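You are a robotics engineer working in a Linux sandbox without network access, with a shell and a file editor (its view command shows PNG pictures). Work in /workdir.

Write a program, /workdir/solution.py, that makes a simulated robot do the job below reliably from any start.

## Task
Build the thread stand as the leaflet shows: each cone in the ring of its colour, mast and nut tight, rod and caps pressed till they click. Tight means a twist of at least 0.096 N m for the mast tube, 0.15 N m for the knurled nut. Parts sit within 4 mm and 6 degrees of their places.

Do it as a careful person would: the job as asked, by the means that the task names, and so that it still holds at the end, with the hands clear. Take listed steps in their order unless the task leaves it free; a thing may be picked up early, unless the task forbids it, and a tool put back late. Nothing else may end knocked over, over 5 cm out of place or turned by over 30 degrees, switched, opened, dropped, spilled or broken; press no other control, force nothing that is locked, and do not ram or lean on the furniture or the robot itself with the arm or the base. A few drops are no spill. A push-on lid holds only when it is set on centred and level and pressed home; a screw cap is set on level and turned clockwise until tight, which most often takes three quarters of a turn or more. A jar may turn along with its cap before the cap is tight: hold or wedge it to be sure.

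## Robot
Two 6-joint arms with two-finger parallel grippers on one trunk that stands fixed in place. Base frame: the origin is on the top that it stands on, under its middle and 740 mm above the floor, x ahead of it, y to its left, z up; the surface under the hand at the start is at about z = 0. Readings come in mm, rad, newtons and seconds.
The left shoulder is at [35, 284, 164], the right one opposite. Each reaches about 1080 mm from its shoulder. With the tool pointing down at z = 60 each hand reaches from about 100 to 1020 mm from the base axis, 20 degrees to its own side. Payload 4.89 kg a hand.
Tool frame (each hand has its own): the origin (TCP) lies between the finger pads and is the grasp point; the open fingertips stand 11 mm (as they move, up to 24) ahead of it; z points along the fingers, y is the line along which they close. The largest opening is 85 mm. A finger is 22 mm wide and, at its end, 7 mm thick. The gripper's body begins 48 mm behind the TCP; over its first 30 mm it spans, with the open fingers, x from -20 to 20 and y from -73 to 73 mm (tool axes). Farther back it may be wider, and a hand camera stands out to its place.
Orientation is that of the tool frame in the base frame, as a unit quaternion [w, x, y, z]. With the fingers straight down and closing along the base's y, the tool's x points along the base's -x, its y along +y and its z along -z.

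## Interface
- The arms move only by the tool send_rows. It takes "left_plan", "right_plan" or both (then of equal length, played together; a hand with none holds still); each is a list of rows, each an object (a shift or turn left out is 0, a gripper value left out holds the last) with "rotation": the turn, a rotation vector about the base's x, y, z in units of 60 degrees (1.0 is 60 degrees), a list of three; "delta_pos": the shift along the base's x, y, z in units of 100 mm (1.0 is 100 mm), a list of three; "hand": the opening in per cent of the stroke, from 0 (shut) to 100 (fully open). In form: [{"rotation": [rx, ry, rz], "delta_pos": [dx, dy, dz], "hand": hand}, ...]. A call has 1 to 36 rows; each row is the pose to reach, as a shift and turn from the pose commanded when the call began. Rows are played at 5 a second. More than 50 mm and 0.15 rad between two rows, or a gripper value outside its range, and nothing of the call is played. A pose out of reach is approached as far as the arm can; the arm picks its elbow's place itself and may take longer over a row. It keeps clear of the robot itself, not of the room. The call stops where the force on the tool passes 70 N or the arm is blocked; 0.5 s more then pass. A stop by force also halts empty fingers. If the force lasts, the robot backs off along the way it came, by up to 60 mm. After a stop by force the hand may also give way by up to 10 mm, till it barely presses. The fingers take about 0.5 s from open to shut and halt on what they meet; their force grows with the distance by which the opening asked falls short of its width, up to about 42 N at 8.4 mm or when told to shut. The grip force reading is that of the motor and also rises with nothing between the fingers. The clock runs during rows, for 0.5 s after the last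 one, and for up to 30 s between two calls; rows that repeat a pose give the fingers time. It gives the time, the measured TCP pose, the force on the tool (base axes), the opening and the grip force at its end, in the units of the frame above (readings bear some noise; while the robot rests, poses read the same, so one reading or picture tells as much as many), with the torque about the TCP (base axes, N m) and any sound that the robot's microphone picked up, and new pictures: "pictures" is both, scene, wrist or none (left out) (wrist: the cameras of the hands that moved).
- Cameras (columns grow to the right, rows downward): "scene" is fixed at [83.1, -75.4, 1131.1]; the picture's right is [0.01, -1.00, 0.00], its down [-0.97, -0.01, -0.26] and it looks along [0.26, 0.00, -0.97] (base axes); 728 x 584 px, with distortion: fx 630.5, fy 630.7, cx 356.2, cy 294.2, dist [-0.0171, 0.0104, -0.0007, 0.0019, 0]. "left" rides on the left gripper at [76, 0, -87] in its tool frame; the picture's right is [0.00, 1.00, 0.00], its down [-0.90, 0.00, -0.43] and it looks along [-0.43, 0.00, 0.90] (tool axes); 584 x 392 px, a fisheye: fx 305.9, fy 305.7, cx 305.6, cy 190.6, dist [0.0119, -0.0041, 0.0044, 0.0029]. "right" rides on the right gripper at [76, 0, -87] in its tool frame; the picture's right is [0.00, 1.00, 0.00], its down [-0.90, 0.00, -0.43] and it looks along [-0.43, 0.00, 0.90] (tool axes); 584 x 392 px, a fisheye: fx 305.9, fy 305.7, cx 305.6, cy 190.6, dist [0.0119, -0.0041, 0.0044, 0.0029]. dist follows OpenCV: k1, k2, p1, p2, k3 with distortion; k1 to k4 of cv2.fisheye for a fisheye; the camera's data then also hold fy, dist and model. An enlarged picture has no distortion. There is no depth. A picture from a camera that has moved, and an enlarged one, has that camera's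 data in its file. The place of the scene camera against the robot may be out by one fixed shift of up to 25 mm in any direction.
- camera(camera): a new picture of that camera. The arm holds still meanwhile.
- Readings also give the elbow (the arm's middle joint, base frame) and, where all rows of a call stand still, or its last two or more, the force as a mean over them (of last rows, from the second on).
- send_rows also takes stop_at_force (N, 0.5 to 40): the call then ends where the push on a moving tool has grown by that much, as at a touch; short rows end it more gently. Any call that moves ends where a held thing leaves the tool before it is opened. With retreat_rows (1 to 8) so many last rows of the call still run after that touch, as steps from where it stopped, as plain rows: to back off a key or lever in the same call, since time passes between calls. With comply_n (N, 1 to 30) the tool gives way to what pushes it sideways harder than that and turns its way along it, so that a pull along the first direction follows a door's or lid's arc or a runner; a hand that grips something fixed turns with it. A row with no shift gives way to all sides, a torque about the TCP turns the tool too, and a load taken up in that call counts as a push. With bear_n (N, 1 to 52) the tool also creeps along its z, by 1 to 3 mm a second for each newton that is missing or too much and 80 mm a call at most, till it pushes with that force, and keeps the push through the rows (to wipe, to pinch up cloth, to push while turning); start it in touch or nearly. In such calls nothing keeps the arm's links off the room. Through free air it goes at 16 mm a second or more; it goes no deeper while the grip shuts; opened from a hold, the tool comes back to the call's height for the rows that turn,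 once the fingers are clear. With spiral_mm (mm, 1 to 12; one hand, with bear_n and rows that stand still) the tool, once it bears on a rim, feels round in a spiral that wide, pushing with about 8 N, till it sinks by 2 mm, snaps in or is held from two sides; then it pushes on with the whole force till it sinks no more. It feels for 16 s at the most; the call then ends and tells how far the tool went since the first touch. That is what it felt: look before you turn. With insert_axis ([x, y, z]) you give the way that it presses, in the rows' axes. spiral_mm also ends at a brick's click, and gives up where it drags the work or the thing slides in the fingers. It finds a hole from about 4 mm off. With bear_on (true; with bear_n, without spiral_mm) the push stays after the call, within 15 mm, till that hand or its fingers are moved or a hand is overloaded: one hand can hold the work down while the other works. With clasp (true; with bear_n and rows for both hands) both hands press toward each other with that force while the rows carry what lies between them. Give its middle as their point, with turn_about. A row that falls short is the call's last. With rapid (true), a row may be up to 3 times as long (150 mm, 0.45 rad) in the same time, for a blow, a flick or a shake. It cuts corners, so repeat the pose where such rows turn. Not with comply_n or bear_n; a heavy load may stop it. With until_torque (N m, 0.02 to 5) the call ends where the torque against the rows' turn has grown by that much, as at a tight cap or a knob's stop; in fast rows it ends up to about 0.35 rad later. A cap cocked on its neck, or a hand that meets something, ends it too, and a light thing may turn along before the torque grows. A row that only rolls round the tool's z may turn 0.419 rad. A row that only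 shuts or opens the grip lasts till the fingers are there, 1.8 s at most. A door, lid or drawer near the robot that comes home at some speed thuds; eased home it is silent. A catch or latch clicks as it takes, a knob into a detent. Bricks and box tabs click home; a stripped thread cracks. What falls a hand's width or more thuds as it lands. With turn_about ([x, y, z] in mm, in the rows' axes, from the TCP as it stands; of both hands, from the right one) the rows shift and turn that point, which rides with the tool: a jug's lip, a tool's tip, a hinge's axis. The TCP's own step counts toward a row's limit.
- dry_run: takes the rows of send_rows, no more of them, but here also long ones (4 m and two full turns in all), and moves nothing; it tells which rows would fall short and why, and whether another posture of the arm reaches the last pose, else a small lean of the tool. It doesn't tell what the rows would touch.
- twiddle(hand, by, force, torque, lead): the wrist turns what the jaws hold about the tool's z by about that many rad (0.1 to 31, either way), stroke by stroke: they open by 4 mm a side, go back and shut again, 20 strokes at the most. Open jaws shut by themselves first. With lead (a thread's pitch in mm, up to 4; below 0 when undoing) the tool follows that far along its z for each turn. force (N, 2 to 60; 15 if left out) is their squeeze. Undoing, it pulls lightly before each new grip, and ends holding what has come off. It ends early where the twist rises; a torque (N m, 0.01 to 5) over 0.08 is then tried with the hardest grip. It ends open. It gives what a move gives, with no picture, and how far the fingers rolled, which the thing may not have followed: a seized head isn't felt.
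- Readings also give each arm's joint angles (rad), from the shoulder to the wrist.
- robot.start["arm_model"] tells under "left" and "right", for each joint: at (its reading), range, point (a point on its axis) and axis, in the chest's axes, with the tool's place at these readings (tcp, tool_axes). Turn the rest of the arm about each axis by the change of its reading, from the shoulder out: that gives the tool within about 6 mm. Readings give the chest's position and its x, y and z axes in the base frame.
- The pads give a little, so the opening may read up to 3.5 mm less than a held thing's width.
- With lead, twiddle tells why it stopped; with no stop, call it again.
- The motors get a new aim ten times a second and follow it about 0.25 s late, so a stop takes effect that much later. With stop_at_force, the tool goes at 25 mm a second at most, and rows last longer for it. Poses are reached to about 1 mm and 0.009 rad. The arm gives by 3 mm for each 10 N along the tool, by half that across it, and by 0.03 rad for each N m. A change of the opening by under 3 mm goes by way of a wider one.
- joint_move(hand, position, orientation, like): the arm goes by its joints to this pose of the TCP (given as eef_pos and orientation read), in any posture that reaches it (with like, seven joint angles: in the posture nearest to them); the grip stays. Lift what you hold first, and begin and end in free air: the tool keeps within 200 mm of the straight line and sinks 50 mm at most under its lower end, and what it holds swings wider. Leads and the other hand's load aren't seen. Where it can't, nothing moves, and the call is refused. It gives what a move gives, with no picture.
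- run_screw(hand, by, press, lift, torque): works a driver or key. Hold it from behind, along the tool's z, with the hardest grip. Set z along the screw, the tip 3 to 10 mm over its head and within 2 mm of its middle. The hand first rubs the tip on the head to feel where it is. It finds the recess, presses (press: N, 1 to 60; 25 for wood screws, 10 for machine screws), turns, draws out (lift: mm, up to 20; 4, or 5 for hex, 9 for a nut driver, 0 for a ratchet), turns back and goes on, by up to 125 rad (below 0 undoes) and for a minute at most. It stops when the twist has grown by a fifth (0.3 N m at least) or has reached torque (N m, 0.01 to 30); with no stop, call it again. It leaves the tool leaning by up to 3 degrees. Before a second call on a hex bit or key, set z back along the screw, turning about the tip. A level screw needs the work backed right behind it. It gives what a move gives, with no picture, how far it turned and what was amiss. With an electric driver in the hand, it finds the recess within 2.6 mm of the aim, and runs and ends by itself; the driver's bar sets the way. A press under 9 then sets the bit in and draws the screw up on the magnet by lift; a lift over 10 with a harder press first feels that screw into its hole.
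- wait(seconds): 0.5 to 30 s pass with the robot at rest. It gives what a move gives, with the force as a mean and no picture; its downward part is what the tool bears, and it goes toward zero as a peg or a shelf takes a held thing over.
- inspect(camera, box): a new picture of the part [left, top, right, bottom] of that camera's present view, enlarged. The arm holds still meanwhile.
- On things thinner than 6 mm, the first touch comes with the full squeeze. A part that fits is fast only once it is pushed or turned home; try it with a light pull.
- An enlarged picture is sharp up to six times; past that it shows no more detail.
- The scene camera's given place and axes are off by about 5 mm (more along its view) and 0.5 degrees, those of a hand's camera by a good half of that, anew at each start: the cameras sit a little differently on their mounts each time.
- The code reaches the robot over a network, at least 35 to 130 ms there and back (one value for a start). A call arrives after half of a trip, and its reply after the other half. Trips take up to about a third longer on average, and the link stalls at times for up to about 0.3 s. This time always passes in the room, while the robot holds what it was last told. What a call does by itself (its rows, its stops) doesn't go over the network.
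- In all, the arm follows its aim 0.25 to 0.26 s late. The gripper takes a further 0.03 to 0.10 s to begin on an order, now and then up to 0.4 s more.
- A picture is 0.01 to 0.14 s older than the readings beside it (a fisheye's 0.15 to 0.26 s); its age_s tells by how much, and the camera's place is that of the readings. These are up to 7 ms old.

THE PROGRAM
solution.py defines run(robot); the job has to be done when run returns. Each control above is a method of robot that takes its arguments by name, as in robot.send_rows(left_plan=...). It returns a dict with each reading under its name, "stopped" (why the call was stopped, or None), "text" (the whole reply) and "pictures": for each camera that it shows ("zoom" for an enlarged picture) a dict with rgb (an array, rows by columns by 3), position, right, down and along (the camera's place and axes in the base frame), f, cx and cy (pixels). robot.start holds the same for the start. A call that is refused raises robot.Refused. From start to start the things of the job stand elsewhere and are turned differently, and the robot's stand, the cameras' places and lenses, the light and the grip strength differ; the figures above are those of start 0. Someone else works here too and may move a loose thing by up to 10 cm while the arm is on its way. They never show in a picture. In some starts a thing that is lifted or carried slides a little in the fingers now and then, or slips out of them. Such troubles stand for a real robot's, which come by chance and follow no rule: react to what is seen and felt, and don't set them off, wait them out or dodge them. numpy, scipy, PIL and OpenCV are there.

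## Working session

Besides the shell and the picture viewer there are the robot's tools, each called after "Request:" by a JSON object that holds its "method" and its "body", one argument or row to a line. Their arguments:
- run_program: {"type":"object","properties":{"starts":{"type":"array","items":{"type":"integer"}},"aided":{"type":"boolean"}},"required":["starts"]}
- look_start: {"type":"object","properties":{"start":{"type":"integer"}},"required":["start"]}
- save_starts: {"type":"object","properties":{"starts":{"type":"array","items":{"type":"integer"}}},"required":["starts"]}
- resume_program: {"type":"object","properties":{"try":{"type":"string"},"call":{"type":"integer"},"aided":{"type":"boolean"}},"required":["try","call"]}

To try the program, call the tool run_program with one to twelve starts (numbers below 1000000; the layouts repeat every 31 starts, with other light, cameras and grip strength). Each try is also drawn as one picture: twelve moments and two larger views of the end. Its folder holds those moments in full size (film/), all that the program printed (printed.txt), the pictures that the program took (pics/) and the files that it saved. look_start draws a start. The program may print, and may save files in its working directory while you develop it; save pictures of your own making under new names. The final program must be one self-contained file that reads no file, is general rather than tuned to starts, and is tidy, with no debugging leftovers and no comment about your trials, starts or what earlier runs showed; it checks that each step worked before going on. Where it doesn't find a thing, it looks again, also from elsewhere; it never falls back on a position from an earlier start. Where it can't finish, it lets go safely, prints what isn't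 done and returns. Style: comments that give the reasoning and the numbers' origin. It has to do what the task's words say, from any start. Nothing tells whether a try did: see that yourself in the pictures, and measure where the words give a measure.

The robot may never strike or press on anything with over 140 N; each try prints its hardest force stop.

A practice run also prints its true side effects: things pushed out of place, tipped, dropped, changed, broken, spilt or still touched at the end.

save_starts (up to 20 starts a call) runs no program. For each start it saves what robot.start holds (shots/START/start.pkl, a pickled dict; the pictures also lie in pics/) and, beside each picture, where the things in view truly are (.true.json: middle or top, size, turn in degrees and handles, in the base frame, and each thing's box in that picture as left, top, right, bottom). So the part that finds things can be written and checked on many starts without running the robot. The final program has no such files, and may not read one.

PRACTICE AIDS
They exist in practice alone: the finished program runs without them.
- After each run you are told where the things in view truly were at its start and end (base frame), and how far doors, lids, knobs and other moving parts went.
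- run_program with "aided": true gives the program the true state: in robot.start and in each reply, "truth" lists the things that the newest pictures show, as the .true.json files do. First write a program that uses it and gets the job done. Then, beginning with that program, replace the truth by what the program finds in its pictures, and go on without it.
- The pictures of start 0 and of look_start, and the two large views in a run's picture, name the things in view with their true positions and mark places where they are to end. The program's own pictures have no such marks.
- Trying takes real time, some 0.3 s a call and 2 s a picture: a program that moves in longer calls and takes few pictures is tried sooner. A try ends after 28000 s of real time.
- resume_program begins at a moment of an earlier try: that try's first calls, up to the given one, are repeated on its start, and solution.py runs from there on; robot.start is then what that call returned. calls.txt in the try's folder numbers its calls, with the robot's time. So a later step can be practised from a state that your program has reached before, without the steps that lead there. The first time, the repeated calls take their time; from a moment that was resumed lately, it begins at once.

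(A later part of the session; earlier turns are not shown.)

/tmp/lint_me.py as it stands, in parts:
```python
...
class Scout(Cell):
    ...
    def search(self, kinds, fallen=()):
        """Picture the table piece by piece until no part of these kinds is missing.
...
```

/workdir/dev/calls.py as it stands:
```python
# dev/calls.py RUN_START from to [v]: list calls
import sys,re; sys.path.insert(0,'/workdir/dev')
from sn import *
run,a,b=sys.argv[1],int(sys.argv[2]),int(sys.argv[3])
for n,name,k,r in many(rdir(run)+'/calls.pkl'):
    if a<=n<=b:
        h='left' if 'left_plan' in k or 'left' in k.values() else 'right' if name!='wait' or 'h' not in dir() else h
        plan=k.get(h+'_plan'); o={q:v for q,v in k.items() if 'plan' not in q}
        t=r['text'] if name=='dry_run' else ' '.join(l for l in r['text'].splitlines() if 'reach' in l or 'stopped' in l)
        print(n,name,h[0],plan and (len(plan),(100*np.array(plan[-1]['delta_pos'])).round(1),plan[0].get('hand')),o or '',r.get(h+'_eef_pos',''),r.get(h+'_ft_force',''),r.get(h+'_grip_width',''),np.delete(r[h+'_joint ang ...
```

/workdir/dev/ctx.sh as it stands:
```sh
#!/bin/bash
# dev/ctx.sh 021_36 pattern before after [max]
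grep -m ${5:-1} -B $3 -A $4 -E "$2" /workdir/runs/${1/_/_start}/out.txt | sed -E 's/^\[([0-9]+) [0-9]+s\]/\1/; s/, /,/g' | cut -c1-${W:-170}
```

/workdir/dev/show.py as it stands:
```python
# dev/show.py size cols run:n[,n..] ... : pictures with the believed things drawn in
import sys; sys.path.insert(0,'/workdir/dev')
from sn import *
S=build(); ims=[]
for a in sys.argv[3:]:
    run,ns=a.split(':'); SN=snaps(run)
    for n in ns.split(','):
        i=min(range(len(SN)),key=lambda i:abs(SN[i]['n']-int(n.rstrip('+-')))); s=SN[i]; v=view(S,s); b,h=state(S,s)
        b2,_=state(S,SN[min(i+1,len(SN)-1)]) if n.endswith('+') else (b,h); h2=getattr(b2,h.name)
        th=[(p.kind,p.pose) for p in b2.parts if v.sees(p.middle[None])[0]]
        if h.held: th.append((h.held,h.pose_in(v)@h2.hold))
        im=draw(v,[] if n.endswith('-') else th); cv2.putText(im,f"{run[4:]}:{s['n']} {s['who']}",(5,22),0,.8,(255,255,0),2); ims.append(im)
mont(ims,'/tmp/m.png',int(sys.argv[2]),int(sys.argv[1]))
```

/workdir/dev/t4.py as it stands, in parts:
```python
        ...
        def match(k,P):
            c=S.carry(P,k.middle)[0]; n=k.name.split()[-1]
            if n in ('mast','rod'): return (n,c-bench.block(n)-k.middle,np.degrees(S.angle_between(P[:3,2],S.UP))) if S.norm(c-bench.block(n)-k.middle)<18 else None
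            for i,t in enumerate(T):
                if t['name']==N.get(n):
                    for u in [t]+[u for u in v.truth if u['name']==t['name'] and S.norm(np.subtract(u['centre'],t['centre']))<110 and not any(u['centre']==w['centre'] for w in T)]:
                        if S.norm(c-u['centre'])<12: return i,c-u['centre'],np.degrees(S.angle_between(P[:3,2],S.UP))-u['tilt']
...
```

```bash
cd /workdir; cat > /tmp/st.py <<'E'
import pickle,glob,numpy as np,re,sys
def load(f):
    out=[]
    with open(f,'rb') as fh:
        while True:
            try: out.append(pickle.load(fh))
            except Exception: break
    return out
tip=lambda w:11+np.sqrt(57.15**2-(w/2-5.3)**2)-43.4
res={}
for d in sorted(glob.glob('runs/02[37]_*')):
    calls={c[0]:c for c in load(d+'/calls.pkl')}
    last=None
    for l in open(d+'/out.txt'):
        m=re.search(r'pin_down (.*?)\[(.*?)\] t(\d+)',l)
        if m: last=m
        m=re.match(r'\[(\d+) .*close_on (.*?) w([\d.]+) off\[(.*?)\] F\[(.*?)\]',l)
        if m and last:
            c=calls[int(m[1])]; h=[k for k in c[2] if k.endswith('_plan')][0][:-5]
            q=c[3][h+'_orientation']; z=c[3][h+'_eef_pos'][2]
            lean=np.degrees(2*np.arcsin(min(1,np.hypot(q[0],q[3]))))
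            if lean<2: res.setdefault(m[2].split()[-1],[]).append((round(z-tip(float(m[3])),1),float(m[5].split(',')[2])))
for k in ('pad','guide','nut','cap'):
    a=np.array(res[k]); z=a[:,0]; print(k,len(z),np.sort(z)[z<25].tolist()); print(' F',np.sort(a[:,1])[-5:])
E
python3 /tmp/st.py
```

```text
pad 60 [-0.1, -0.0, 0.2, 0.5, 0.7, 0.8, 0.8, 0.9, 1.7, 1.7, 1.8, 1.8, 1.9, 1.9, 2.0, 2.1, 2.1, 2.1, 2.4, 2.4, 2.4, 2.7, 3.3, 3.4, 3.4, 3.6, 7.5, 7.9, 8.8, 8.9, 9.1, 9.5, 9.5, 9.8, 9.9, 9.9, 10.0, 10.1, 10.3, 10.3, 10.4, 10.5, 10.6, 10.6, 10.6, 10.6, 10.6, 10.8, 10.9, 10.9, 11.0, 11.3, 11.5, 11.8, 11.8, 11.8, 12.0, 12.2, 12.4, 13.3]
 F [ 0.9  1.   1.5  2.8 15.4]
guide 19 [4.2, 5.4, 9.6, 10.7, 10.7, 10.9, 10.9, 11.0, 11.1, 11.1, 11.2, 11.2, 11.3, 11.5, 11.8, 12.1, 12.3, 12.6, 13.6]
 F [0.7 0.7 0.8 0.8 1.2]
nut 19 [2.9, 5.1, 5.5, 9.4, 11.2, 11.8, 12.0, 12.0, 12.3, 12.4, 12.8, 12.8, 12.9, 13.2, 13.3, 14.0, 14.7, 262.8]
 F [0.5 0.5 0.8 1.  1.2]
cap 50 [4.3, 4.5, 4.9, 5.1, 5.3, 5.4, 5.5, 5.5, 5.5, 5.5, 5.6, 5.6, 5.6, 5.7, 5.8, 5.9, 5.9, 6.0, 6.0, 6.0, 6.1, 6.3, 6.4, 6.6, 6.6, 6.6, 6.9, 6.9, 7.2, 7.6, 7.7, 7.9, 12.6, 12.8, 12.9, 13.0, 13.5, 13.5, 13.5, 13.7, 13.8, 13.9, 14.0, 14.1, 14.4, 14.4, 14.4, 15.7, 15.7, 16.4]
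 F [0.8 0.8 0.8 1.2 2.7]
```

```bash
cd /workdir; W=170 dev/ctx.sh 027_133 "guide is not to be made" 10 22 1;  W=170 dev/ctx.sh 027_134 "met something on its way" 10 22 1
```

```text
906 fit_base 1v s1.00 d[0.4,0.1,0.2] 
906 inspect_seat rod[284,-73,203] t0 m0.93 m0.93 d[0.1,0.0,0.4] yaw0.5 
rod is in place
906 plan_grasp guide right c23 lean30 open46 direct=True 
911 take_in guide[118,-280,12] t0 m0.83 
911 plan_grasp guide right c21 lean30 open46 direct=True 
915 pin_down guide[118,-280,9] t0 m0.85 d[0.0,0.1,-2.6] 
915 plan_grasp guide right c19 lean30 open46 direct=True 
919 line F8 free short[0.2,1.4,-0.0] F[-0.4,0.4,0.8] 
921 close_on guide w25.8 off[0.7,1.2,-0.1] F[-0.5,0.3,0.0] 
setback: the guide is not to be made out in the fingers
setback: the guide is not to be made out in the fingers
setback: the guide slipped out of the fingers
952 take_in guide[331,195,12] t0 m0.89; nut[134,41,8] t3 m0.75 
952 search missing [] 
952 plan_grasp guide left c20 lean0 open46 direct=True 
957 take_in guide[331,196,12] t0 m0.87 
957 plan_grasp guide left c13 lean0 open46 direct=True 
961 pin_down guide[331,196,15] t0 m0.71 d[0.1,-0.1,3.1] 
961 plan_grasp guide left c11 lean0 open46 direct=True 
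965 line F8 free short[-1.0,0.9,-0.9] F[-0.6,0.0,0.5] 
967 close_on guide w25.9 off[-0.7,0.8,-0.9] F[0.4,-0.6,0.0] 
975 measure_hold m0.86 foot[-0.7,0.6,22.4] d[0.4,0.6,-3.9] axis[0.1,0.5] (cpu 26)
976 fit_base 1v s0.99 d[0.6,-1.4,-0.5] 
977 measure_pin place 4 d[0.4,-0.1,-0.0] 
982 line F4 free short[-0.0,0.4,-0.4] F[-0.5,0.5,-0.1] foot z250.8 w25.9 
982 peck guide True foot-top[-0.0,0.4,-12.4] 
983 line F5 touch short[-0.0,0.3,5.2] F[0.3,0.1,1.1] foot z236.5 w25.9 
989 fit_base 1v s1.00 d[-0.3,0.1,-0.1] 
989 inspect_seat guide[284,-74,244] t0 m0.88 m0.88 d[-0.0,0.6,-1.4] yaw-1.4 
guide is in place
989 plan_grasp nut left c67 lean15 open46 direct=False 
989 plan_grasp nut left c67 lean15 open46 direct=False 
559 plan_grasp purple cone left c240 lean18 open74 direct=False (cpu 4)
559 plan_grasp purple cone right c199 lean31 open74 direct=False (cpu 5)
563 take_in purple cone[120,41,23] t94 m0.85 
563 plan_grasp purple cone left c240 lean26 open74 direct=False 
567 pin_down purple cone[120,41,24] t96 m0.80 d[-0.4,-0.1,0.5] 
567 plan_grasp purple cone left c240 lean24 open74 direct=False 
571 line F8 free short[-0.6,0.1,0.5] F[0.1,-0.3,0.5] 
573 close_on purple cone w53.9 off[-0.5,0.2,0.6] F[0.8,0.6,-0.3] 
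580 measure_hold m0.78 foot[-27.2,0.2,-2.8] d[-0.5,0.2,2.4] axis[50.1,-0.0] (cpu 9)
583 line F5 touch short[-0.8,-0.5,6.3] F[-0.9,-0.9,-0.6] foot z33.3 w53.9 
setback: the purple cone met something on its way down
setback: the purple cone cannot be fitted as it is held
589 measure_hold m0.75 foot[-24.7,-0.0,-5.5] d[2.5,-0.2,-2.8] axis[43.9,0.4] (cpu 9)
592 line F5 touch short[-1.1,0.0,5.4] F[-0.1,-0.3,-1.1] foot z32.3 w53.9 
594 set_down purple cone[148,37,32] t90 m0.70 (cpu 9)
594 plan_grasp purple cone right c117 lean14 open56 direct=True (cpu 6)
594 plan_grasp purple cone right c120 lean14 open56 direct=True (cpu 6)
594 plan_grasp purple cone right c117 lean14 open56 direct=True (cpu 6)
594 plan_grasp purple cone right c101 lean29 open66 direct=True (cpu 5)
602 take_in purple cone[149,37,25] t100 m0.80 
602 plan_grasp purple cone right c195 lean16 open74 direct=False 
606 pin_down purple cone[150,37,27] t98 m0.77 d[0.5,-0.1,1.8] 
606 plan_grasp purple cone right c182 lean16 open74 direct=False 
610 line F8 free short[1.0,0.7,-0.2] F[0.8,0.1,0.3] 
612 close_on purple cone w52.3 off[0.9,0.3,-0.1] F[-0.7,-0.3,0.2] 
617 measure_hold m0.85 foot[-25.8,1.0,12.6] d[-0.4,1.0,-2.7] axis[57.3,-0.4] 
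622 line F5 touch short[0.8,0.4,2.3] F[0.4,0.6,1.0] foot z13.3 w52.3 
624 set_down purple cone[153,35,58] t25 m0.70 
624 plan_grasp purple cone right c31 lean5 open66 direct=True 
630 take_in purple cone[161,52,54] t9 m0.78 
630 plan_grasp purple cone right c21 lean9 open66 direct=True 
634 pin_down purple cone[161,52,55] t9 m0.83 d[0.2,0.2,1.1] 
634 plan_grasp purple cone right c18 lean7 open66 direct=True 
```

```bash
cd /workdir; python3 dev/calls.py 027_133 919 952 | cut -c1-170; grep -n 'HEARD' runs/027_*/out.txt | grep -v snap; python3 dev/show.py 420 4 027_133:915,921+,928+,930+,932+,936+,940+,944+
```

```text
919 send_rows r (27, array([  10.9,  -64.7, -113.6]), None) {'stop_at_force': 8} [117.1, -272.1, 30.9] [-0.4, 0.4, 0.8] 46.4  
920 send_rows r (1, array([0., 0., 0.]), 22.352941176470587)  [117.6, -272.3, 30.8] [0.2, -0.2, -0.1] 25.8  
921 send_rows r (1, array([0., 0., 0.]), 0.0)  [117.6, -272.3, 30.8] [-0.5, 0.3, 0.0] 25.8  
922 dry_run r (5, array([  0. ,   0. , 116.4]), None)      every row is in reach
923 send_rows r (7, array([  0. ,   0. , 116.4]), None)  [117.1, -274.2, 147.6] [0.3, 0.4, -1.4] 25.8  
924 dry_run r (14, array([178.3, 252. , 165.7]), None)      every row is in reach
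925 send_rows r (14, array([178.3, 252. , 165.7]), None)  [295.9, -21.5, 313.1] [-0.8, 0.1, -0.2] 25.2  
926 wait r None {'seconds': 0.5} [295.6, -21.7, 313.2] [0.2, -0.1, 0.0] 25.2  
927 wait r None {'seconds': 0.5} [295.6, -21.7, 313.2] [-0.9, 0.3, -0.6] 25.2  
928 inspect r None {'camera': 'right', 'box': [162, 106, 434, 362]}     
929 inspect r None {'camera': 'right', 'box': [111, 49, 487, 392]}     
930 inspect r None {'camera': 'right', 'box': [162, 106, 434, 361]}     
931 dry_run r (3, array([-0.2,  0.1, -0.1]), None)      every row is in reach
932 send_rows r (3, array([-0.2,  0.1, -0.1]), None)  [295.5, -21.7, 313.2] [-0.2, 0.7, 0.2] 25.2  
933 wait r None {'seconds': 0.5} [295.6, -21.7, 313.2] [0.9, -0.4, -0.3] 25.2  
934 inspect r None {'camera': 'right', 'box': [162, 106, 434, 361]}     
935 inspect r None {'camera': 'right', 'box': [111, 49, 487, 392]}     
936 inspect r None {'camera': 'right', 'box': [162, 106, 434, 361]}     
937 inspect r None {'camera': 'right', 'box': [162, 106, 434, 361]}     
938 inspect r None {'camera': 'right', 'box': [111, 49, 487, 392]}     
939 inspect r None {'camera': 'right', 'box': [162, 106, 434, 361]}     
940 dry_run r (9, array([  46.1,  228. , -157.7]), None)      every row is in reach
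941 send_rows r (9, array([  46.1,  228. , -157.7]), None)  [341.6, 205.6, 154.8] [0.3, -0.9, -0.8] 24.2  
942 send_rows r (24, array([   0.,   -0., -119.]), None) {'stop_at_force': 5} [340.7, 206.5, 60.4] [-0.3, 0.4, -0.3] 0.0  stopped in row 21 (right hand): the held thing l
943 send_rows r (1, array([0., 0., 0.]), 44.47058823529411)  [340.8, 206.4, 60.2] [0.0, -0.6, -0.3] 37.9  
944 dry_run r (5, array([34.3, 33.6, 83.2]), None)      every row is in reach
945 send_rows r (6, array([34.3, 33.6, 83.2]), None)  [375.0, 239.0, 143.7] [0.1, 0.4, -0.4] 37.9  
946 dry_run r (28, array([   1.6, -905.2,  276. ]), None)      every row is in reach
947 dry_run r (30, array([   1.6, -905.2,  276. ]), None)      every row is in reach
948 send_rows r (30, array([   1.6, -905.2,  276. ]), None)  [376.9, -666.2, 419.6] [0.1, 0.0, 0.1] 37.9  
949 dry_run l (9, array([  -9.5, -311.8,   52.3]), None)      every row is in reach
950 send_rows l (9, array([  -9.5, -311.8,   52.3]), 100.0)  [341.1, 216.4, 433.3] [0.4, -0.3, 0.1] 85.3  
951 wait l None {'seconds': 0.5} [341.2, 216.5, 433.2] [0.0, 0.1, -0.9] 85.3  
952 inspect l None {'camera': 'left', 'box': [169, 0, 442, 242]}     
runs/027_start134/out.txt:316:[756 1178s] HEARD pop Fz -0.6 -0.6
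runs/027_start135/out.txt:180:[461 724s] HEARD thud Fz 0.2 0.2
runs/027_start135/out.txt:241:[596 937s] HEARD thud Fz -0.8 0.1
```

View /tmp/m.png

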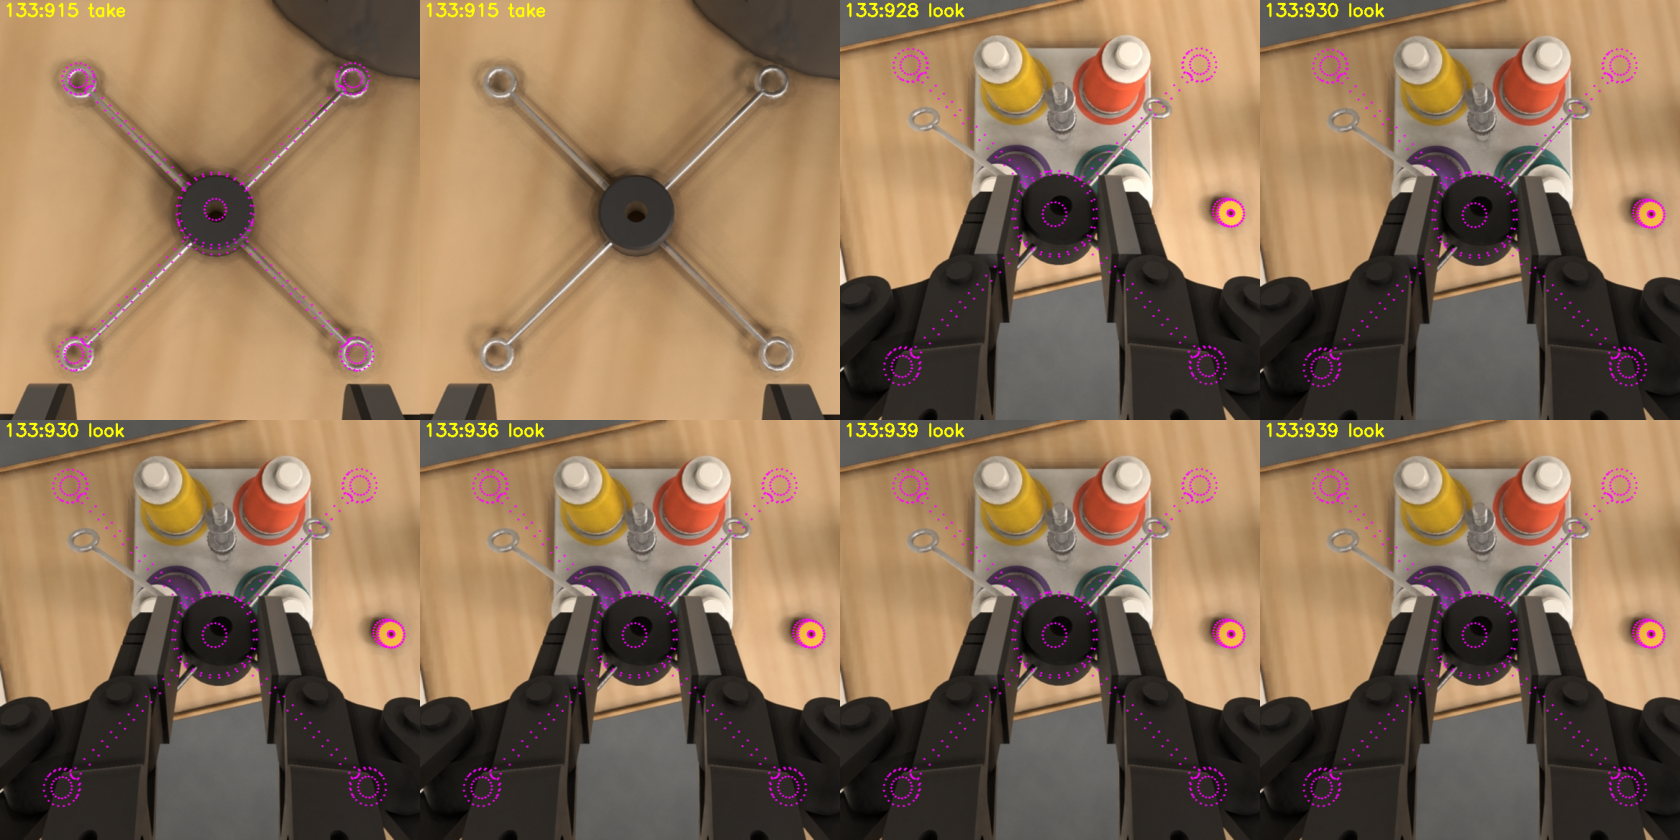

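```bash
cd /workdir; W=170 dev/ctx.sh 027_134 "HEARD pop" 12 12 1; python3 dev/calls.py 027_134 750 764 | cut -c1-190
```

```text
731 plan_grasp cap right c9 lean15 open38 direct=True 
735 pin_down cap[181,-221,16] t0 m0.90 d[-0.0,0.1,6.2] 
735 plan_grasp cap right c9 lean15 open38 direct=True 
739 line F8 free short[-0.4,-0.7,-0.8] F[0.1,-0.4,-1.4] 
741 close_on cap w17.7 off[-0.5,-0.8,-0.6] F[-0.4,0.6,0.3] 
748 measure_hold m0.82 foot[-4.9,0.7,31.1] d[0.3,0.7,0.4] axis[16.6,-0.9] 
749 fit_base 1v s0.97 d[-0.8,0.8,0.7] 
750 measure_pin place 2 d[0.2,0.1,0.2] 
754 line F4 touch short[-0.5,0.0,4.7] F[0.5,-0.3,1.4] foot z135.5 w17.7 
754 peck cap True foot-top[-0.5,0.0,-7.3] 
755 HEARD snap Fz 0.2 -1.3
755 line F5 touch short[-0.4,0.3,9.6] F[0.8,0.8,-1.3] foot z134.2 w17.7 
756 HEARD pop Fz -0.6 -0.6
756 line F8 touch short[-0.3,0.2,9.4] F[0.4,-0.6,-0.6] foot z134.0 w17.7 
757 HEARD snap Fz -0.4 11.2
760 press True 
764 fit_base 1v s0.99 d[-0.4,-0.0,-0.1] 
764 inspect_seat cap[377,-206,139] t0 m0.89 m0.89 d[0.1,0.1,0.7] yaw0.3 
cap is in place
764 plan_grasp cap right c4 lean1 open38 direct=True 
768 take_in cap[347,-565,17] t0 m0.96; cap[416,-570,17] t1 m0.95 
768 plan_grasp cap right c1 lean0 open38 direct=True 
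772 pin_down cap[347,-565,19] t0 m0.96 d[0.1,0.1,1.7] 
772 plan_grasp cap right c0 lean0 open38 direct=True 
776 line F8 free short[-0.5,0.3,0.8] F[-0.4,0.7,0.2] 
750 inspect r None {'camera': 'right', 'box': [275, 107, 347, 178]}     
751 send_rows r (2, array([-44. ,   1.5,   0. ]), None)  [381.6, -206.9, 216.4] [-0.1, -0.4, -0.4] 17.7  
752 send_rows r (2, array([  0. ,   0. , -36.6]), None)  [380.8, -206.6, 180.3] [-0.8, -0.5, -0.7] 17.7  
753 wait r None {'seconds': 0.5} [380.9, -206.6, 180.5] [-0.1, -0.4, 0.1] 17.7  
754 send_rows r (7, array([  0.1,   0.1, -18.2]), None) {'stop_at_force': 4} [380.7, -206.4, 166.7] [0.5, -0.3, 1.4] 17.7  stopped in row 7 (right hand): the force on the tool changed by as 
755 send_rows r (3, array([  0. ,   0. , -10.9]), None) {'stop_at_force': 5} [380.8, -206.1, 165.4] [0.8, 0.8, -1.3] 17.7  stopped in row 2 (right hand): the force on the tool changed by as 
756 send_rows r (3, array([ 0. ,  0. , -9.6]), None) {'stop_at_force': 8} [380.9, -206.2, 165.2] [0.4, -0.6, -0.6] 17.7  stopped in row 3 (right hand): the force on the tool changed by as mu
757 send_rows r (3, array([ 0.,  0., -5.]), None)  [381.3, -206.1, 165.0] [-0.2, -2.1, 11.2] 17.7  
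758 send_rows r (1, array([0. , 0. , 2.8]), None)  [380.8, -206.2, 165.4] [-0.2, -2.1, 3.7] 17.7  
759 send_rows r (1, array([0., 0., 0.]), 34.94117647058823)  [380.7, -206.2, 165.4] [-0.3, 0.2, -0.1] 29.4  
760 send_rows r (2, array([14.5,  0.3, 47.8]), None)  [396.0, -206.4, 211.9] [0.2, -0.3, 0.8] 29.4  
761 dry_run r (6, array([-19.5,  -0.9,  76.3]), None)      every row is in reach
762 send_rows r (6, array([-19.5,  -0.9,  76.3]), 100.0)  [375.9, -207.3, 287.2] [-0.1, -0.8, 0.6] 84.5  
763 wait r None {'seconds': 0.5} [375.9, -207.2, 287.1] [0.1, 0.0, -0.1] 84.5  
764 inspect r None {'camera': 'right', 'box': [266, 35, 431, 183]}     
```

```bash
cd /workdir; for s in 124 125 126 127 128 129 130 131 132 133 134 135; do echo "$s $(grep twiddle runs/027_start$s/out.txt | grep -v STOPPED | sed -E "s/.*rolled': ([0-9.]+).* z ([0-9.]+).*/\1@\2/" | tr '\n' ' ') | $(grep 'inspect_seat \(nut\|guide\|rod\|mast\)' runs/027_start$s/out.txt | sed -E 's/.*inspect_seat ([a-z]+).* d\[[^,]*,[^,]*, ([^]]*)\] yaw(.*) /\1 \2 y\3/' | tr '\n' ';')"; done
```

```text
124 12.566@167.5 11.764@166.1 12.566@285.7 12.566@284.0 12.566@282.1 0.192@282.1  | mast -0.2 y0.8;rod -1.3 y3.2;guide 1.4 y-1.4;nut -0.4 y0.1;guide -0.2 y0.3;
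125 12.566@167.2 12.566@163.7 0.384@164.8 12.566@285.2 12.566@282.9 12.217@282.7  | mast -0.2 y-5.0;rod 0.9 y0.5;guide 1.3 y-1.1;nut 0.2 y-0.2;guide 1.6 y2.5;
126 12.566@167.6 12.217@165.3 12.566@286.0 12.566@284.6 12.566@283.7 0.384@283.8  | mast -0.1 y-0.3;rod -1.7 y-0.6;guide -0.8 y-1.7 (cpu11);nut -0.2 y0.7;guide -0.2 y0.3;
127 12.566@167.1 11.921@164.7 12.566@284.6 12.566@282.1 12.566@280.2 0.035@280.4  | mast -0.1 y3.0;rod -0.1 y0.4;guide 0.5 y-1.9;nut -0.7 y0.6;guide 1.1 y-3.1;
128 12.566@163.8 12.217@161.7 12.566@281.6 12.566@279.4 12.566@278.3 0.035@278.5  | mast -0.1 y0.6;rod 0.1 y0.2;guide 1.4 y-2.3;nut -1.7 y-0.1;guide 0.2 y-0.5;
129 12.566@167.5 12.566@165.0 0.017@165.1 12.566@285.3 12.566@284.4 12.566@282.1 0.192@282.4  | mast -0.2 y-1.4;rod -0.3 y0.2;guide 1.7 y-2.0;nut 0.6 y0.8;guide 0.9 y0.0;
130 12.566@167.7 12.566@165.4 0.035@165.4 12.566@284.9 12.566@282.8 12.566@281.1 0.035@281.4  | mast -0.0 y0.2;rod 1.3 y0.2;guide 1.5 y-1.5;nut -0.5 y-0.3;guide 0.6 y-2.2;
131 12.566@164.7 12.566@162.1 0.297@162.1 12.566@286.1 12.566@283.6 12.566@281.3 0.192@281.5  | mast -0.1 y-0.4;rod -0.4 y-1.3;guide 0.4 y-2.2;nut 1.1 y-0.0;guide 0.3 y-1.2;
132 12.566@168.5 12.095@166.7 12.566@285.5 12.566@284.5 12.566@282.7 0.035@282.9  | mast 0.1 y-0.6;rod 0.6 y-0.1;guide 0.6 y-1.9;nut -0.8 y-0.2;guide -0.0 y-0.5;
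133 12.566@169.5 12.566@167.2 0.035@167.2 12.566@284.9 12.566@283.8 12.566@281.7 0.192@282.0  | mast 5.3 y-0.4;mast -0.1 y1.0;rod 0.4 y0.5;guide -1.4 y-1.4;nut 0.2 y-0.6;guide -0.4 y1.1;
134 12.566@166.7 12.566@163.7 0.314@164.9 12.566@285.2 12.566@283.8 12.566@282.7 0.035@283.1  | mast -0.1 y1.1;rod 0.4 y1.6;guide 1.8 y-1.5;nut -0.6 y0.2;guide -0.1 y-0.7 (cpu12);
135 12.566@168.8 12.566@166.2 0.192@166.3 12.566@286.9 12.566@284.8 12.566@283.9 0.803@283.7  | mast 0.0 y0.0;rod 0.5 y2.1;guide 1.4 y-1.5;nut 0.4 y-2.2;guide 2.0 y-1.3;
```

```bash
cd /workdir; grep -h 'pin_down pad' runs/02[37]_*/out.txt | grep ' t0 ' | sed -E 's/.*pad\[[^,]*,[^,]*, ([0-9]+)\].*/\1/' | sort -n | uniq -c | tr '\n' ';'; echo; grep -h 'close_on pad' runs/02[37]_*/out.txt | sed -E 's/.*off\[[^,]*,[^,]*, ([-0-9.]+)\].*/\1/' | sort -n | tr '\n' ' '; echo; cat dev/p/p0_head.py dev/p/p2b_bench.py dev/p/p6_cell.py
```

```text
      1 3;      1 4;      8 5;     19 6;     12 7;      2 8;     15 14;     18 15;      5 16;      1 17;
-1.7 -1.3 -1.2 -1.2 -0.9 -0.9 -0.9 -0.9 -0.8 -0.8 -0.8 -0.7 -0.7 -0.7 -0.7 -0.7 -0.7 -0.5 -0.5 -0.4 -0.4 -0.4 -0.4 -0.3 -0.3 -0.3 -0.3 -0.2 -0.2 -0.2 -0.2 -0.2 -0.1 -0.1 -0.1 -0.1 -0.1 -0.0 -0.0 -0.0 -0.0 0.0 0.0 0.0 0.0 0.0 0.0 0.0 0.0 0.1 0.1 0.1 0.1 0.1 0.1 0.1 0.1 0.1 0.2 0.2 0.2 0.3 0.3 0.3 0.4 0.4 0.4 0.5 0.5 0.5 0.5 0.5 0.5 0.5 0.6 0.6 0.6 0.6 0.6 0.6 0.7 0.7 0.7 0.8 0.8 0.8 0.9 1.0 1.4 1.4 1.5 1.5 1.6 3.1 5.5 5.9 
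"""Build the thread stand in the leaflet's order.

Mast, four pads, four holders, four cones, four caps, rod, guide, nut.

The hand cameras are calibrated on the rings of the base and then survey the
table. Each part is found again from close by, gripped, measured in the fingers
and fed onto its pin with a light touch; depth, clicks, twist and a last picture
tell whether it sits. Lengths are in mm and angles in rad, in the base frame
unless a comment says otherwise.
"""
import contextlib
import itertools
import re
from collections import namedtuple

import cv2
import numpy as np
from scipy import ndimage
from scipy.spatial import ConvexHull
from scipy.spatial.transform import Rotation


class Trouble(Exception):
    """A step did not work; the caller may try again in another way."""


# --------------------------------------------------------------------- geometry

UP = np.array([0.0, 0.0, 1.0])
FINGERS_DOWN = np.diag([-1.0, 1.0, -1.0])


def norm(v):
    return np.sqrt(np.einsum('...i,...i', v, v))


def unit(v):
    v = np.asarray(v, float)
    return v / np.maximum(norm(v), 1e-12)[..., None]


def rotation(vector):
    return Rotation.from_rotvec(vector).as_matrix()


def turn_of(matrix):
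    return Rotation.from_matrix(matrix).as_rotvec()


def about(axis, angle):
    """Rotation(s) about x, y or z (axis 0, 1 or 2)."""
    return rotation(np.multiply.outer(angle, np.eye(3)[axis]))


def angle_between(a, b):
    return np.arctan2(norm(np.cross(a, b)), np.einsum('...i,...i', a, b))


def swing(a, b):
    """The shortest rotation that takes direction a to direction b."""
    axis = np.cross(a, b)
    if norm(axis) < 1e-9:
        axis = np.cross(a, np.eye(3)[np.argmin(np.abs(a))])
    return rotation(unit(axis) * angle_between(a, b))


def wrap(angle, period=2 * np.pi):
    return (angle + period / 2) % period - period / 2


def frame(position=(0, 0, 0), axes=np.eye(3)):
    """4 x 4 pose(s) from position(s) and axes."""
    position, axes = np.asarray(position, float), np.asarray(axes)
    pose = np.zeros(np.broadcast_shapes(position.shape[:-1], axes.shape[:-2]) + (4, 4))
    pose[..., :3, :3], pose[..., :3, 3], pose[..., 3, 3] = axes, position, 1
    return pose


def shifted(pose, shift):
    return frame(pose[..., :3, 3] + shift, pose[..., :3, :3])


def turned_about(pose, point, axes):
    return frame(point, axes) @ shifted(pose, -point)


def carry(pose, points):
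    """Points given in a pose's own frame, in the frame that the pose is given in."""
    return points @ np.swapaxes(pose[..., :3, :3], -1, -2) + pose[..., None, :3, 3]


def blend(a, b, fractions):
    """Poses on the straight way from a to b."""
    fractions = np.asarray(fractions, float)[:, None]
    turn = turn_of(b[:3, :3] @ a[:3, :3].T)
    return frame(a[:3, 3] + fractions * (b[:3, 3] - a[:3, 3]), rotation(fractions * turn) @ a[:3, :3])


def circle(count):
    """Unit vectors evenly round the z axis."""
    angles = np.arange(count) * 2 * np.pi / count
    return np.stack([np.cos(angles), np.sin(angles), 0 * angles], -1)


TRAY_TOP = 8.0


class Bench:
    """The table with its trays, blocks, leaflet and walls, placed by the point between the trays."""

    TRAY_HALF, TRAY_ASIDE = 144.0, 290.0
    BLOCKS = {'mast': (100.0, -395.0), 'rod': (100.0, -325.0)}
    BLOCK_RADIUS, BLOCK_TOP = 20.0, 38.0

    def __init__(self, middle):
        self.middle = np.array([*middle, 0.0])
        self.stand = None

    def _box(self, low, high):
        return Solid.box(self.middle + low, self.middle + high)

    def block(self, name):
        return self.middle + [*self.BLOCKS[name], TRAY_TOP]

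    def surfaces(self):
        trays = [self._box((-self.TRAY_HALF, y - self.TRAY_HALF, -50), (self.TRAY_HALF, y + self.TRAY_HALF, TRAY_TOP))
                 for y in (self.TRAY_ASIDE, -self.TRAY_ASIDE)]
        table = self._box((-2000, -2000, -500), (2000, 2000, 0))
        return trays + [table] + ([self.stand.plate()] if self.stand else [])

    def furniture(self):
        blocks = [Solid.rod(self.block(name), self.block(name) + UP * (self.BLOCK_TOP - TRAY_TOP),
                            self.BLOCK_RADIUS + 1) for name in self.BLOCKS]
        leaflet = Solid(frame(self.middle + [252, 0, 125], about(1, 0.53)), (14, 216, 156))
        walls = [self._box((378, -2000, 0), (900, 2000, 2000)), self._box((-2000, -1200, 0), (900, -725, 2000)),
                 self._box((0, 690, 0), (900, 1500, 450)), self._box((230, -216, 0), (372, 216, 110))]
        return blocks + [leaflet] + walls + CAMERA_POLE

    def level(self, points):
        """Height of the surface under the points."""
        return np.max([(solid.distance(points * [1, 1, 0] + 4 * UP) < 0) * (solid.pose[2, 3] + solid.half[2])
                       for solid in self.surfaces()], 0)

    def even(self, place, radius):
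        return np.ptp(self.level(place + radius * circle(16))) == 0

    def holds(self, points, margin=0.0):
        """Whether points are over the open table: not beyond its edges, not under the leaflet."""
        x, y = np.moveaxis(points[..., :2] - self.middle[:2], -1, 0)
        on_table = (x > -420 + margin) & (x < 372 - margin) & (y > -720 + margin) & (y < 670 - margin)
        return on_table & ((x < 168 - margin) | (np.abs(y) > 211 + margin))


# ------------------------------------------------------- both arms in their room

OVER_ALL = 108.0  # the top of the tallest loose part, a cone on a tray

# One arm works while the other waits at a berth, an angle of its first joint. That is usually outward, but there
# its shoulder may cover a part. The robot's shapes are a little slimmer than those modelled here, so where nothing
# else serves, poses with a smaller gap are put to it in a dry run. Costs count roughly as rows to be played.
Arrangement = namedtuple('Arrangement', 'cost berth self_gap')
OUTWARD = -1.0
ARRANGEMENTS = [Arrangement(cost + extra, berth, self_gap) for extra, self_gap in ((0, SELF_GAP), (150, 12.0))
                for cost, berth in ((0, OUTWARD), (45, -2.7), (55, 0.0), (65, 0.9))]


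def with_margin(points, margin):
    """Points all round the given ones, to frame them in a picture."""
    return (points[:, None] + margin * np.concatenate([circle(8), [UP, -UP]])).reshape(-1, 3)


class Cell:
    """Moves the hands about the room without touching anything, and points their cameras."""

    def __init__(self, robot):
        readings = dict(robot.start)
        self.left, self.right = self.hands = [Hand(robot, readings, name) for name in ('left', 'right')]
        self.left.other, self.right.other = self.right, self.left
        self.bench = None
        self.parts = []  # the loose ones
        self.setbacks = 0  # failed attempts at the present step
        self.arrangement = ARRANGEMENTS[0]
        self.random = np.random.default_rng(0)

    @property
    def stand(self):
        return self.bench and self.bench.stand

    def variety(self, count):
        """Random costs that grow with the setbacks, so that a choice that failed is not just repeated."""
        return self.random.uniform(0, 12 * self.setbacks, count)

    def obstacles(self, without=None):
        """All that stands on the table, less one loose part or one (kind, place) of the stand."""
        return (self.bench.furniture() + (self.stand.uprights(without) if self.stand else [])
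                + [solid for part in self.parts if part is not without for solid in part.solids])

    def arranged(self, plan, *arguments):
        """Choose the arrangement under which a plan comes cheapest; returns that plan's result, or None."""
        least, chosen, best = np.inf, ARRANGEMENTS[0], None
        for self.arrangement in ARRANGEMENTS:
            result = self.arrangement.cost < least and plan(*arguments)
            if result and result.cost + self.arrangement.cost < least:
                least, chosen, best = result.cost + self.arrangement.cost, self.arrangement, result
        self.arrangement = chosen
        return best

    def arm_solids(self, hand, pose):
        """An arm, with its tool at a pose, as an obstacle for the other one; the robot wants 40 % more gap here."""
        links = arm_links(hand.side, joints_for(hand.side, pose[None])[0])[1]
        grip, camera = carry(pose, np.array([[0, 0, -45.0], [40, 0, -90]]))
        return [Solid.rod(grip, camera, 85, rounded=True)] + [
            Solid.rod(a[0], b[0], radius + 1.4 * self.arrangement.self_gap, rounded=True)
            for a, b, radius in links.values()]

    @staticmethod
    def heel_gaps(hand, headings, solids):
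        """The upper arm's lower end swings round the pedestal so low that it can brush a standing cone."""
        heels = SHOULDER + np.einsum('nij,kj->nki', about(2, -headings), [(0, -120, 0), (0, -155, 0)])
        return gap(heels * [1, hand.side, 1], np.full(2, 90.0), solids)

    def swing_range(self, hand):
        """How far the first joint can go either way before the heel nears a loose part."""
        limits = []
        for way in (-1, 1):
            headings = hand.joints[0] + way * np.arange(0, 4, 0.03)
            gaps = self.heel_gaps(hand, headings, [solid for part in self.parts for solid in part.solids])
            limits.append(headings[np.argmax(np.r_[gaps[:-1] < min(0, gaps[0]), True])])
        return limits

    def room(self, hand, poses, opening, solids, load=None, floor=-np.inf):
        """The free space round arm and hand at each pose; -inf where the arm cannot get."""
        low, high = self.swing_range(hand)
        headings = joints_for(hand.side, poses)[0][:, 0]
        return np.where((low < headings) & (headings < high),
                        clearance(hand.side, poses, opening, solids, load, floor, self.arrangement.self_gap), -np.inf)

    def travel(self, hand, goal, opening=None):
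        """Go to a pose in free air: directly if that is clear, else over the top."""
        solids = self.bench.surfaces() + self.obstacles() + self.arm_solids(hand.other, hand.other.pose)
        widths = {hand.opening, hand.opening if opening is None else opening}
        start, best = hand.aim, None
        ends = np.array([start, goal])

        def margins(poses):
            """Free space, and height over the loose parts: someone may have moved one unseen."""
            return np.array([np.min([self.room(hand, poses, width, solids, hand.load) for width in widths], 0),
                             lowest(poses, hand.opening, hand.load) - OVER_ALL])

        def raised(pose, height):
            return shifted(pose, UP * max(0.0, height - pose[2, 3]))

        def routes():
            yield [start, goal]
            for height in max(start[2, 3], goal[2, 3]) + np.array([0, 50, 110, 180, 260]):
                yield [start, raised(start, height), raised(goal, height), goal]
            joints = joints_for(hand.side, ends)[0]
            for tipped in (0.12, 0.25):  # a stretched arm cannot rise straight, but can tip back
                yield [start, *arm_links(hand.side, joints - [0, tipped, 0, 0, 0, 0])[0], goal]
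            for lift, elbow in ((0.0, 1.6), (-0.3, 1.7), (-0.1, 1.2), (-0.6, 1.7), (0.3, 1.3)):
                joints[:, 1:5] = lift, elbow, lift + elbow, np.pi / 2
                for rise in (0, 80):
                    yield [start, shifted(start, UP * rise), *arm_links(hand.side, joints)[0],
                           shifted(goal, UP * rise), goal]
            for count, rise in itertools.product(range(2, 0 if best else len(hand.trail) + 1), (0, 120)):
                yield [start, *hand.trail[:count], shifted(goal, UP * rise), goal]  # out of a corner as it came in
            for _ in range(0 if best else 40):
                steps = self.random.uniform((-40, -40, 0), (40, 40, 90), (2, 3))
                via = self.random.uniform((0, -0.3, 1.2, 1.2, 1.3, -1), (1, 0.4, 1.8, 1.9, 1.8, 1), (1, 6))
                yield [start, shifted(start, steps[0]), *arm_links(hand.side, via)[0], shifted(goal, steps[1]), goal]

        at_ends = margins(ends)
        if at_ends[0, 1] < 0:
            raise Trouble(f'no room for the {hand.name} hand at its goal')
        for corners in routes():
            path = joint_path(hand.side, corners)
            if path is None:
                continue
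            # Rows cut corners a little: 22 mm are kept free, except close to a narrower end.
            tested = path[1::2]
            wanted = np.full((2, len(tested)), 22.0)
            for end, there in zip(ends, np.maximum(at_ends.T, -OVER_ALL)):
                away = norm(tested[:, :3, 3] - end[:3, 3]) + 30 * norm(turn_of(tested[:, :3, :3] @ end[:3, :3].T))
                wanted = np.minimum(wanted, there[:, None] - 2 + np.outer((0.1, 0.6), np.maximum(away - 15, 0)))
            have = margins(tested)
            lack = (wanted - have).max()
            if have[0].min() < min(6.0, at_ends[0].min() - 1.5, at_ends[0].min() / 2) or (best and lack > best[0]):
                continue
            rows = as_rows(path, 40.0 if hand.held else ROW_SHIFT)
            if hand.may_play(rows):
                best = lack, rows, corners[::-1]
                if lack <= 0:
                    break
        if best is None:
            raise Trouble(f'no free way for the {hand.name} hand')
        _, rows, hand.trail = best
        stopped = hand.play(rows, opening)
        if stopped:
            raise Trouble(f'the {hand.name} hand was stopped on its way ({stopped})')

    def rise(self, hand, least=0.0):
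        """Come up over the loose parts, straight or back along the fingers, as far as there is room."""
        height = max(OVER_ALL + 10 - lowest(hand.aim[None], hand.opening, hand.load)[0], least)
        ways = [UP, hand.aim[:3, 2] / min(hand.aim[2, 2], -0.55)][::1 if hand.held else -1]
        if height <= 0:
            return None
        for share, way in itertools.product((1, 0.7, 0.4), ways[:1] if hand.held in (MAST, ROD) else ways):
            poses = shifted(hand.aim, np.outer(np.linspace(0, share * height, 6), way))
            room = clearance(hand.side, poses, hand.opening, self.obstacles(), self_gap=0)
            if room.min() >= min(room[0] - 2, 0) and hand.may_play(poses[1:]):
                return hand.line(poses[-1], step=18)
        return None

    def park_pose(self, hand, berth=None):
        """Folded up and swung as far towards the berth as walls and parts allow."""
        berth = self.arrangement.berth if berth is None else berth
        headings = np.clip(np.arange(0.9, berth - 0.05, -0.1), *np.add(self.swing_range(hand), (0.03, -0.03)))
        forearm = 1.35 if berth < 0 else 0.6  # over the table it rears up, for the other arm to pass below
        poses = arm_links(hand.side, np.array([[heading, lift, forearm - lift, forearm, np.pi / 2, 0.0]
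                                               for heading in headings for lift in (-0.25, -0.5)]))[0]
        room = np.minimum(clearance(hand.side, poses, WIDEST, self.bench.furniture()), 25).reshape(-1, 2)
        first = np.argmax(room.max(1))
        last = first + np.argmax(np.r_[room[first + 1:].max(1) < 25, True])
        return poses[2 * last + np.argmax(room[last])]

    def park(self, hand, berth=None):
        pose = self.park_pose(hand, berth)
        if norm(hand.aim[:3, 3] - pose[:3, 3]) > 20:
            self.travel(hand, pose)

    def parked(self, hand):
        return self.arm_solids(hand, self.park_pose(hand))

    def give_way(self, hand):
        """Park the other arm; if this one is in its way, this one withdraws first."""
        try:
            self.park(hand.other)
        except Trouble:
            self.park(hand, OUTWARD)
            self.park(hand.other)

    def effort(self, hand, poses):
        """About how many rows it takes the hand to get to each pose."""
        roll = np.abs(joints_for(hand.side, poses)[0] - hand.joints) @ [0.3, 0, 0, 0.3, 0.3, 1]
        return norm(np.c_[(poses[:, :3, 3] - hand.aim[:3, 3]) / ROW_SHIFT, roll / ROW_TURN]) + self.variety(len(poses))

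    def viewpoints(self, hand, points, distance, slant, bearing):
        """Tool poses from which the camera has a free sight of the points, the best first.

        The line of sight should be `slant` off the vertical, heading for `bearing` if one is given.
        """
        heading, lean, aside, farther = np.array(list(itertools.product(
            np.arange(24) * np.pi / 12, slant + np.array([0, -0.2, 0.2, 0.4, 0.6]), (0, -0.35, 0.35), (1, 1.3)))).T
        axes = about(2, heading) @ about(0, aside)
        sight = np.einsum('nij,nj->ni', axes, about(1, -lean) @ -UP)
        # The target is put 14 degrees above the picture's middle, where no finger
        # is in the way; that line is 0.2 rad off the tool's axis.
        axes = axes @ about(1, 0.2 - lean) @ FINGERS_DOWN
        eyes = (points.min(0) + points.max(0)) / 2 - sight * (distance * farther)[:, None]
        poses = frame(eyes - axes @ hand.mount[:3, 3], axes)
        cost = self.effort(hand, poses) + 40 * (farther - 1) + 10 * np.abs(aside)
        if bearing is None:
            cost += 80 * np.abs(angle_between(sight, -UP) - slant)
        else:
            cost += 120 * angle_between(sight, about(2, bearing) @ about(1, -slant) @ -UP)
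        things = self.obstacles()
        other_arm = self.arm_solids(hand.other, hand.other.pose)
        free = self.room(hand, poses, WIDEST, things + other_arm, hand.load, OVER_ALL) > 22
        things = [solid for solid in things if solid.distance(points).min() > 0.5]
        points = points[::len(points) // 40 + 1]
        others = arm_balls(hand.other.side, hand.other.pose, hand.other.opening)
        order, best = [i for i in np.argsort(cost) if free[i]], np.inf
        for i in order:
            if cost[i] > best + 10:
                cost[i] += 200
                continue
            hidden = behind(np.concatenate([arm_balls(hand.side, poses[i], WIDEST), others]), eyes[i], points)
            cost[i] += 200 * (hidden | hidden_by(things, eyes[i], points)).mean()
            best = min(best, cost[i])
        return poses[sorted(order, key=lambda i: cost[i])]

    def look_at(self, hand, points, margin, distance, slant=0.0, bearing=None, also=()):
        """Take the camera to a viewpoint for the points, and picture them and those in `also`, with a margin."""
        for pose in self.viewpoints(hand, points, distance, slant, bearing)[:5]:
            before = hand.aim
            try:
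                self.travel(hand, pose, None if hand.held else WIDEST)
            except Trouble:
                if hand.aim is before:  # no way there: try the next
                    continue
                raise
            return hand.picture(with_margin(np.vstack([points, *also]), margin))
        raise Trouble(f'the {hand.name} camera finds no viewpoint')
```

```bash
cd /workdir; cp -r dev/p dev/p_027; cat dev/ed.py; grep -n 'sounds\|clicked' dev/p/*.py
```

```text
# sub(file_prefix, old, new): exact, unique replacement in dev/p
import glob
def sub(pre,old,new,count=1):
    p=glob.glob(f'/workdir/dev/p/{pre}*.py')[0]; s=open(p).read()
    assert s.count(old)==count or (count==0 and old in s),(pre,s.count(old),old[:70])
    open(p,'w').write(s.replace(old,new))
def cut(pre,start,end,new):
    p=glob.glob(f'/workdir/dev/p/{pre}*.py')[0]; s=open(p).read(); assert s.count(start)==1,(pre,start)
    i=s.index(start); j=s.index(end,i+1) if end else len(s)
    open(p,'w').write(s[:i]+new+s[j:])
dev/p/p5_hand.py:24:        self.sounds = []
dev/p/p5_hand.py:59:        self.sounds += re.findall('[a-z]+', str(reply.get('heard') or ''))
dev/p/p8_builder.py:16:        self.fast = False  # whether that part has clicked or come tight
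dev/p/p8_builder.py:111:            self.under_way, self.fast, hand.sounds = (hand, kind, place), False, []
dev/p/p8_builder.py:137:        if not (touched or self.clicked(hand)):
dev/p/p8_builder.py:147:            if self.clicked(hand) or hand.force[2] > 24:
dev/p/p8_builder.py:151:        return self.clicked(hand)
dev/p/p8_builder.py:154:    def clicked(hand):
dev/p/p8_builder.py:155:        return [sound for sound in ['pop'] + hand.sounds if sound in ('snap', 'click', 'pop')][-1] != 'pop'
dev/p/p8_builder.py:298:                    hand.sounds = []
dev/p/p8_builder.py:301:                    if 'pop' in hand.sounds:
```

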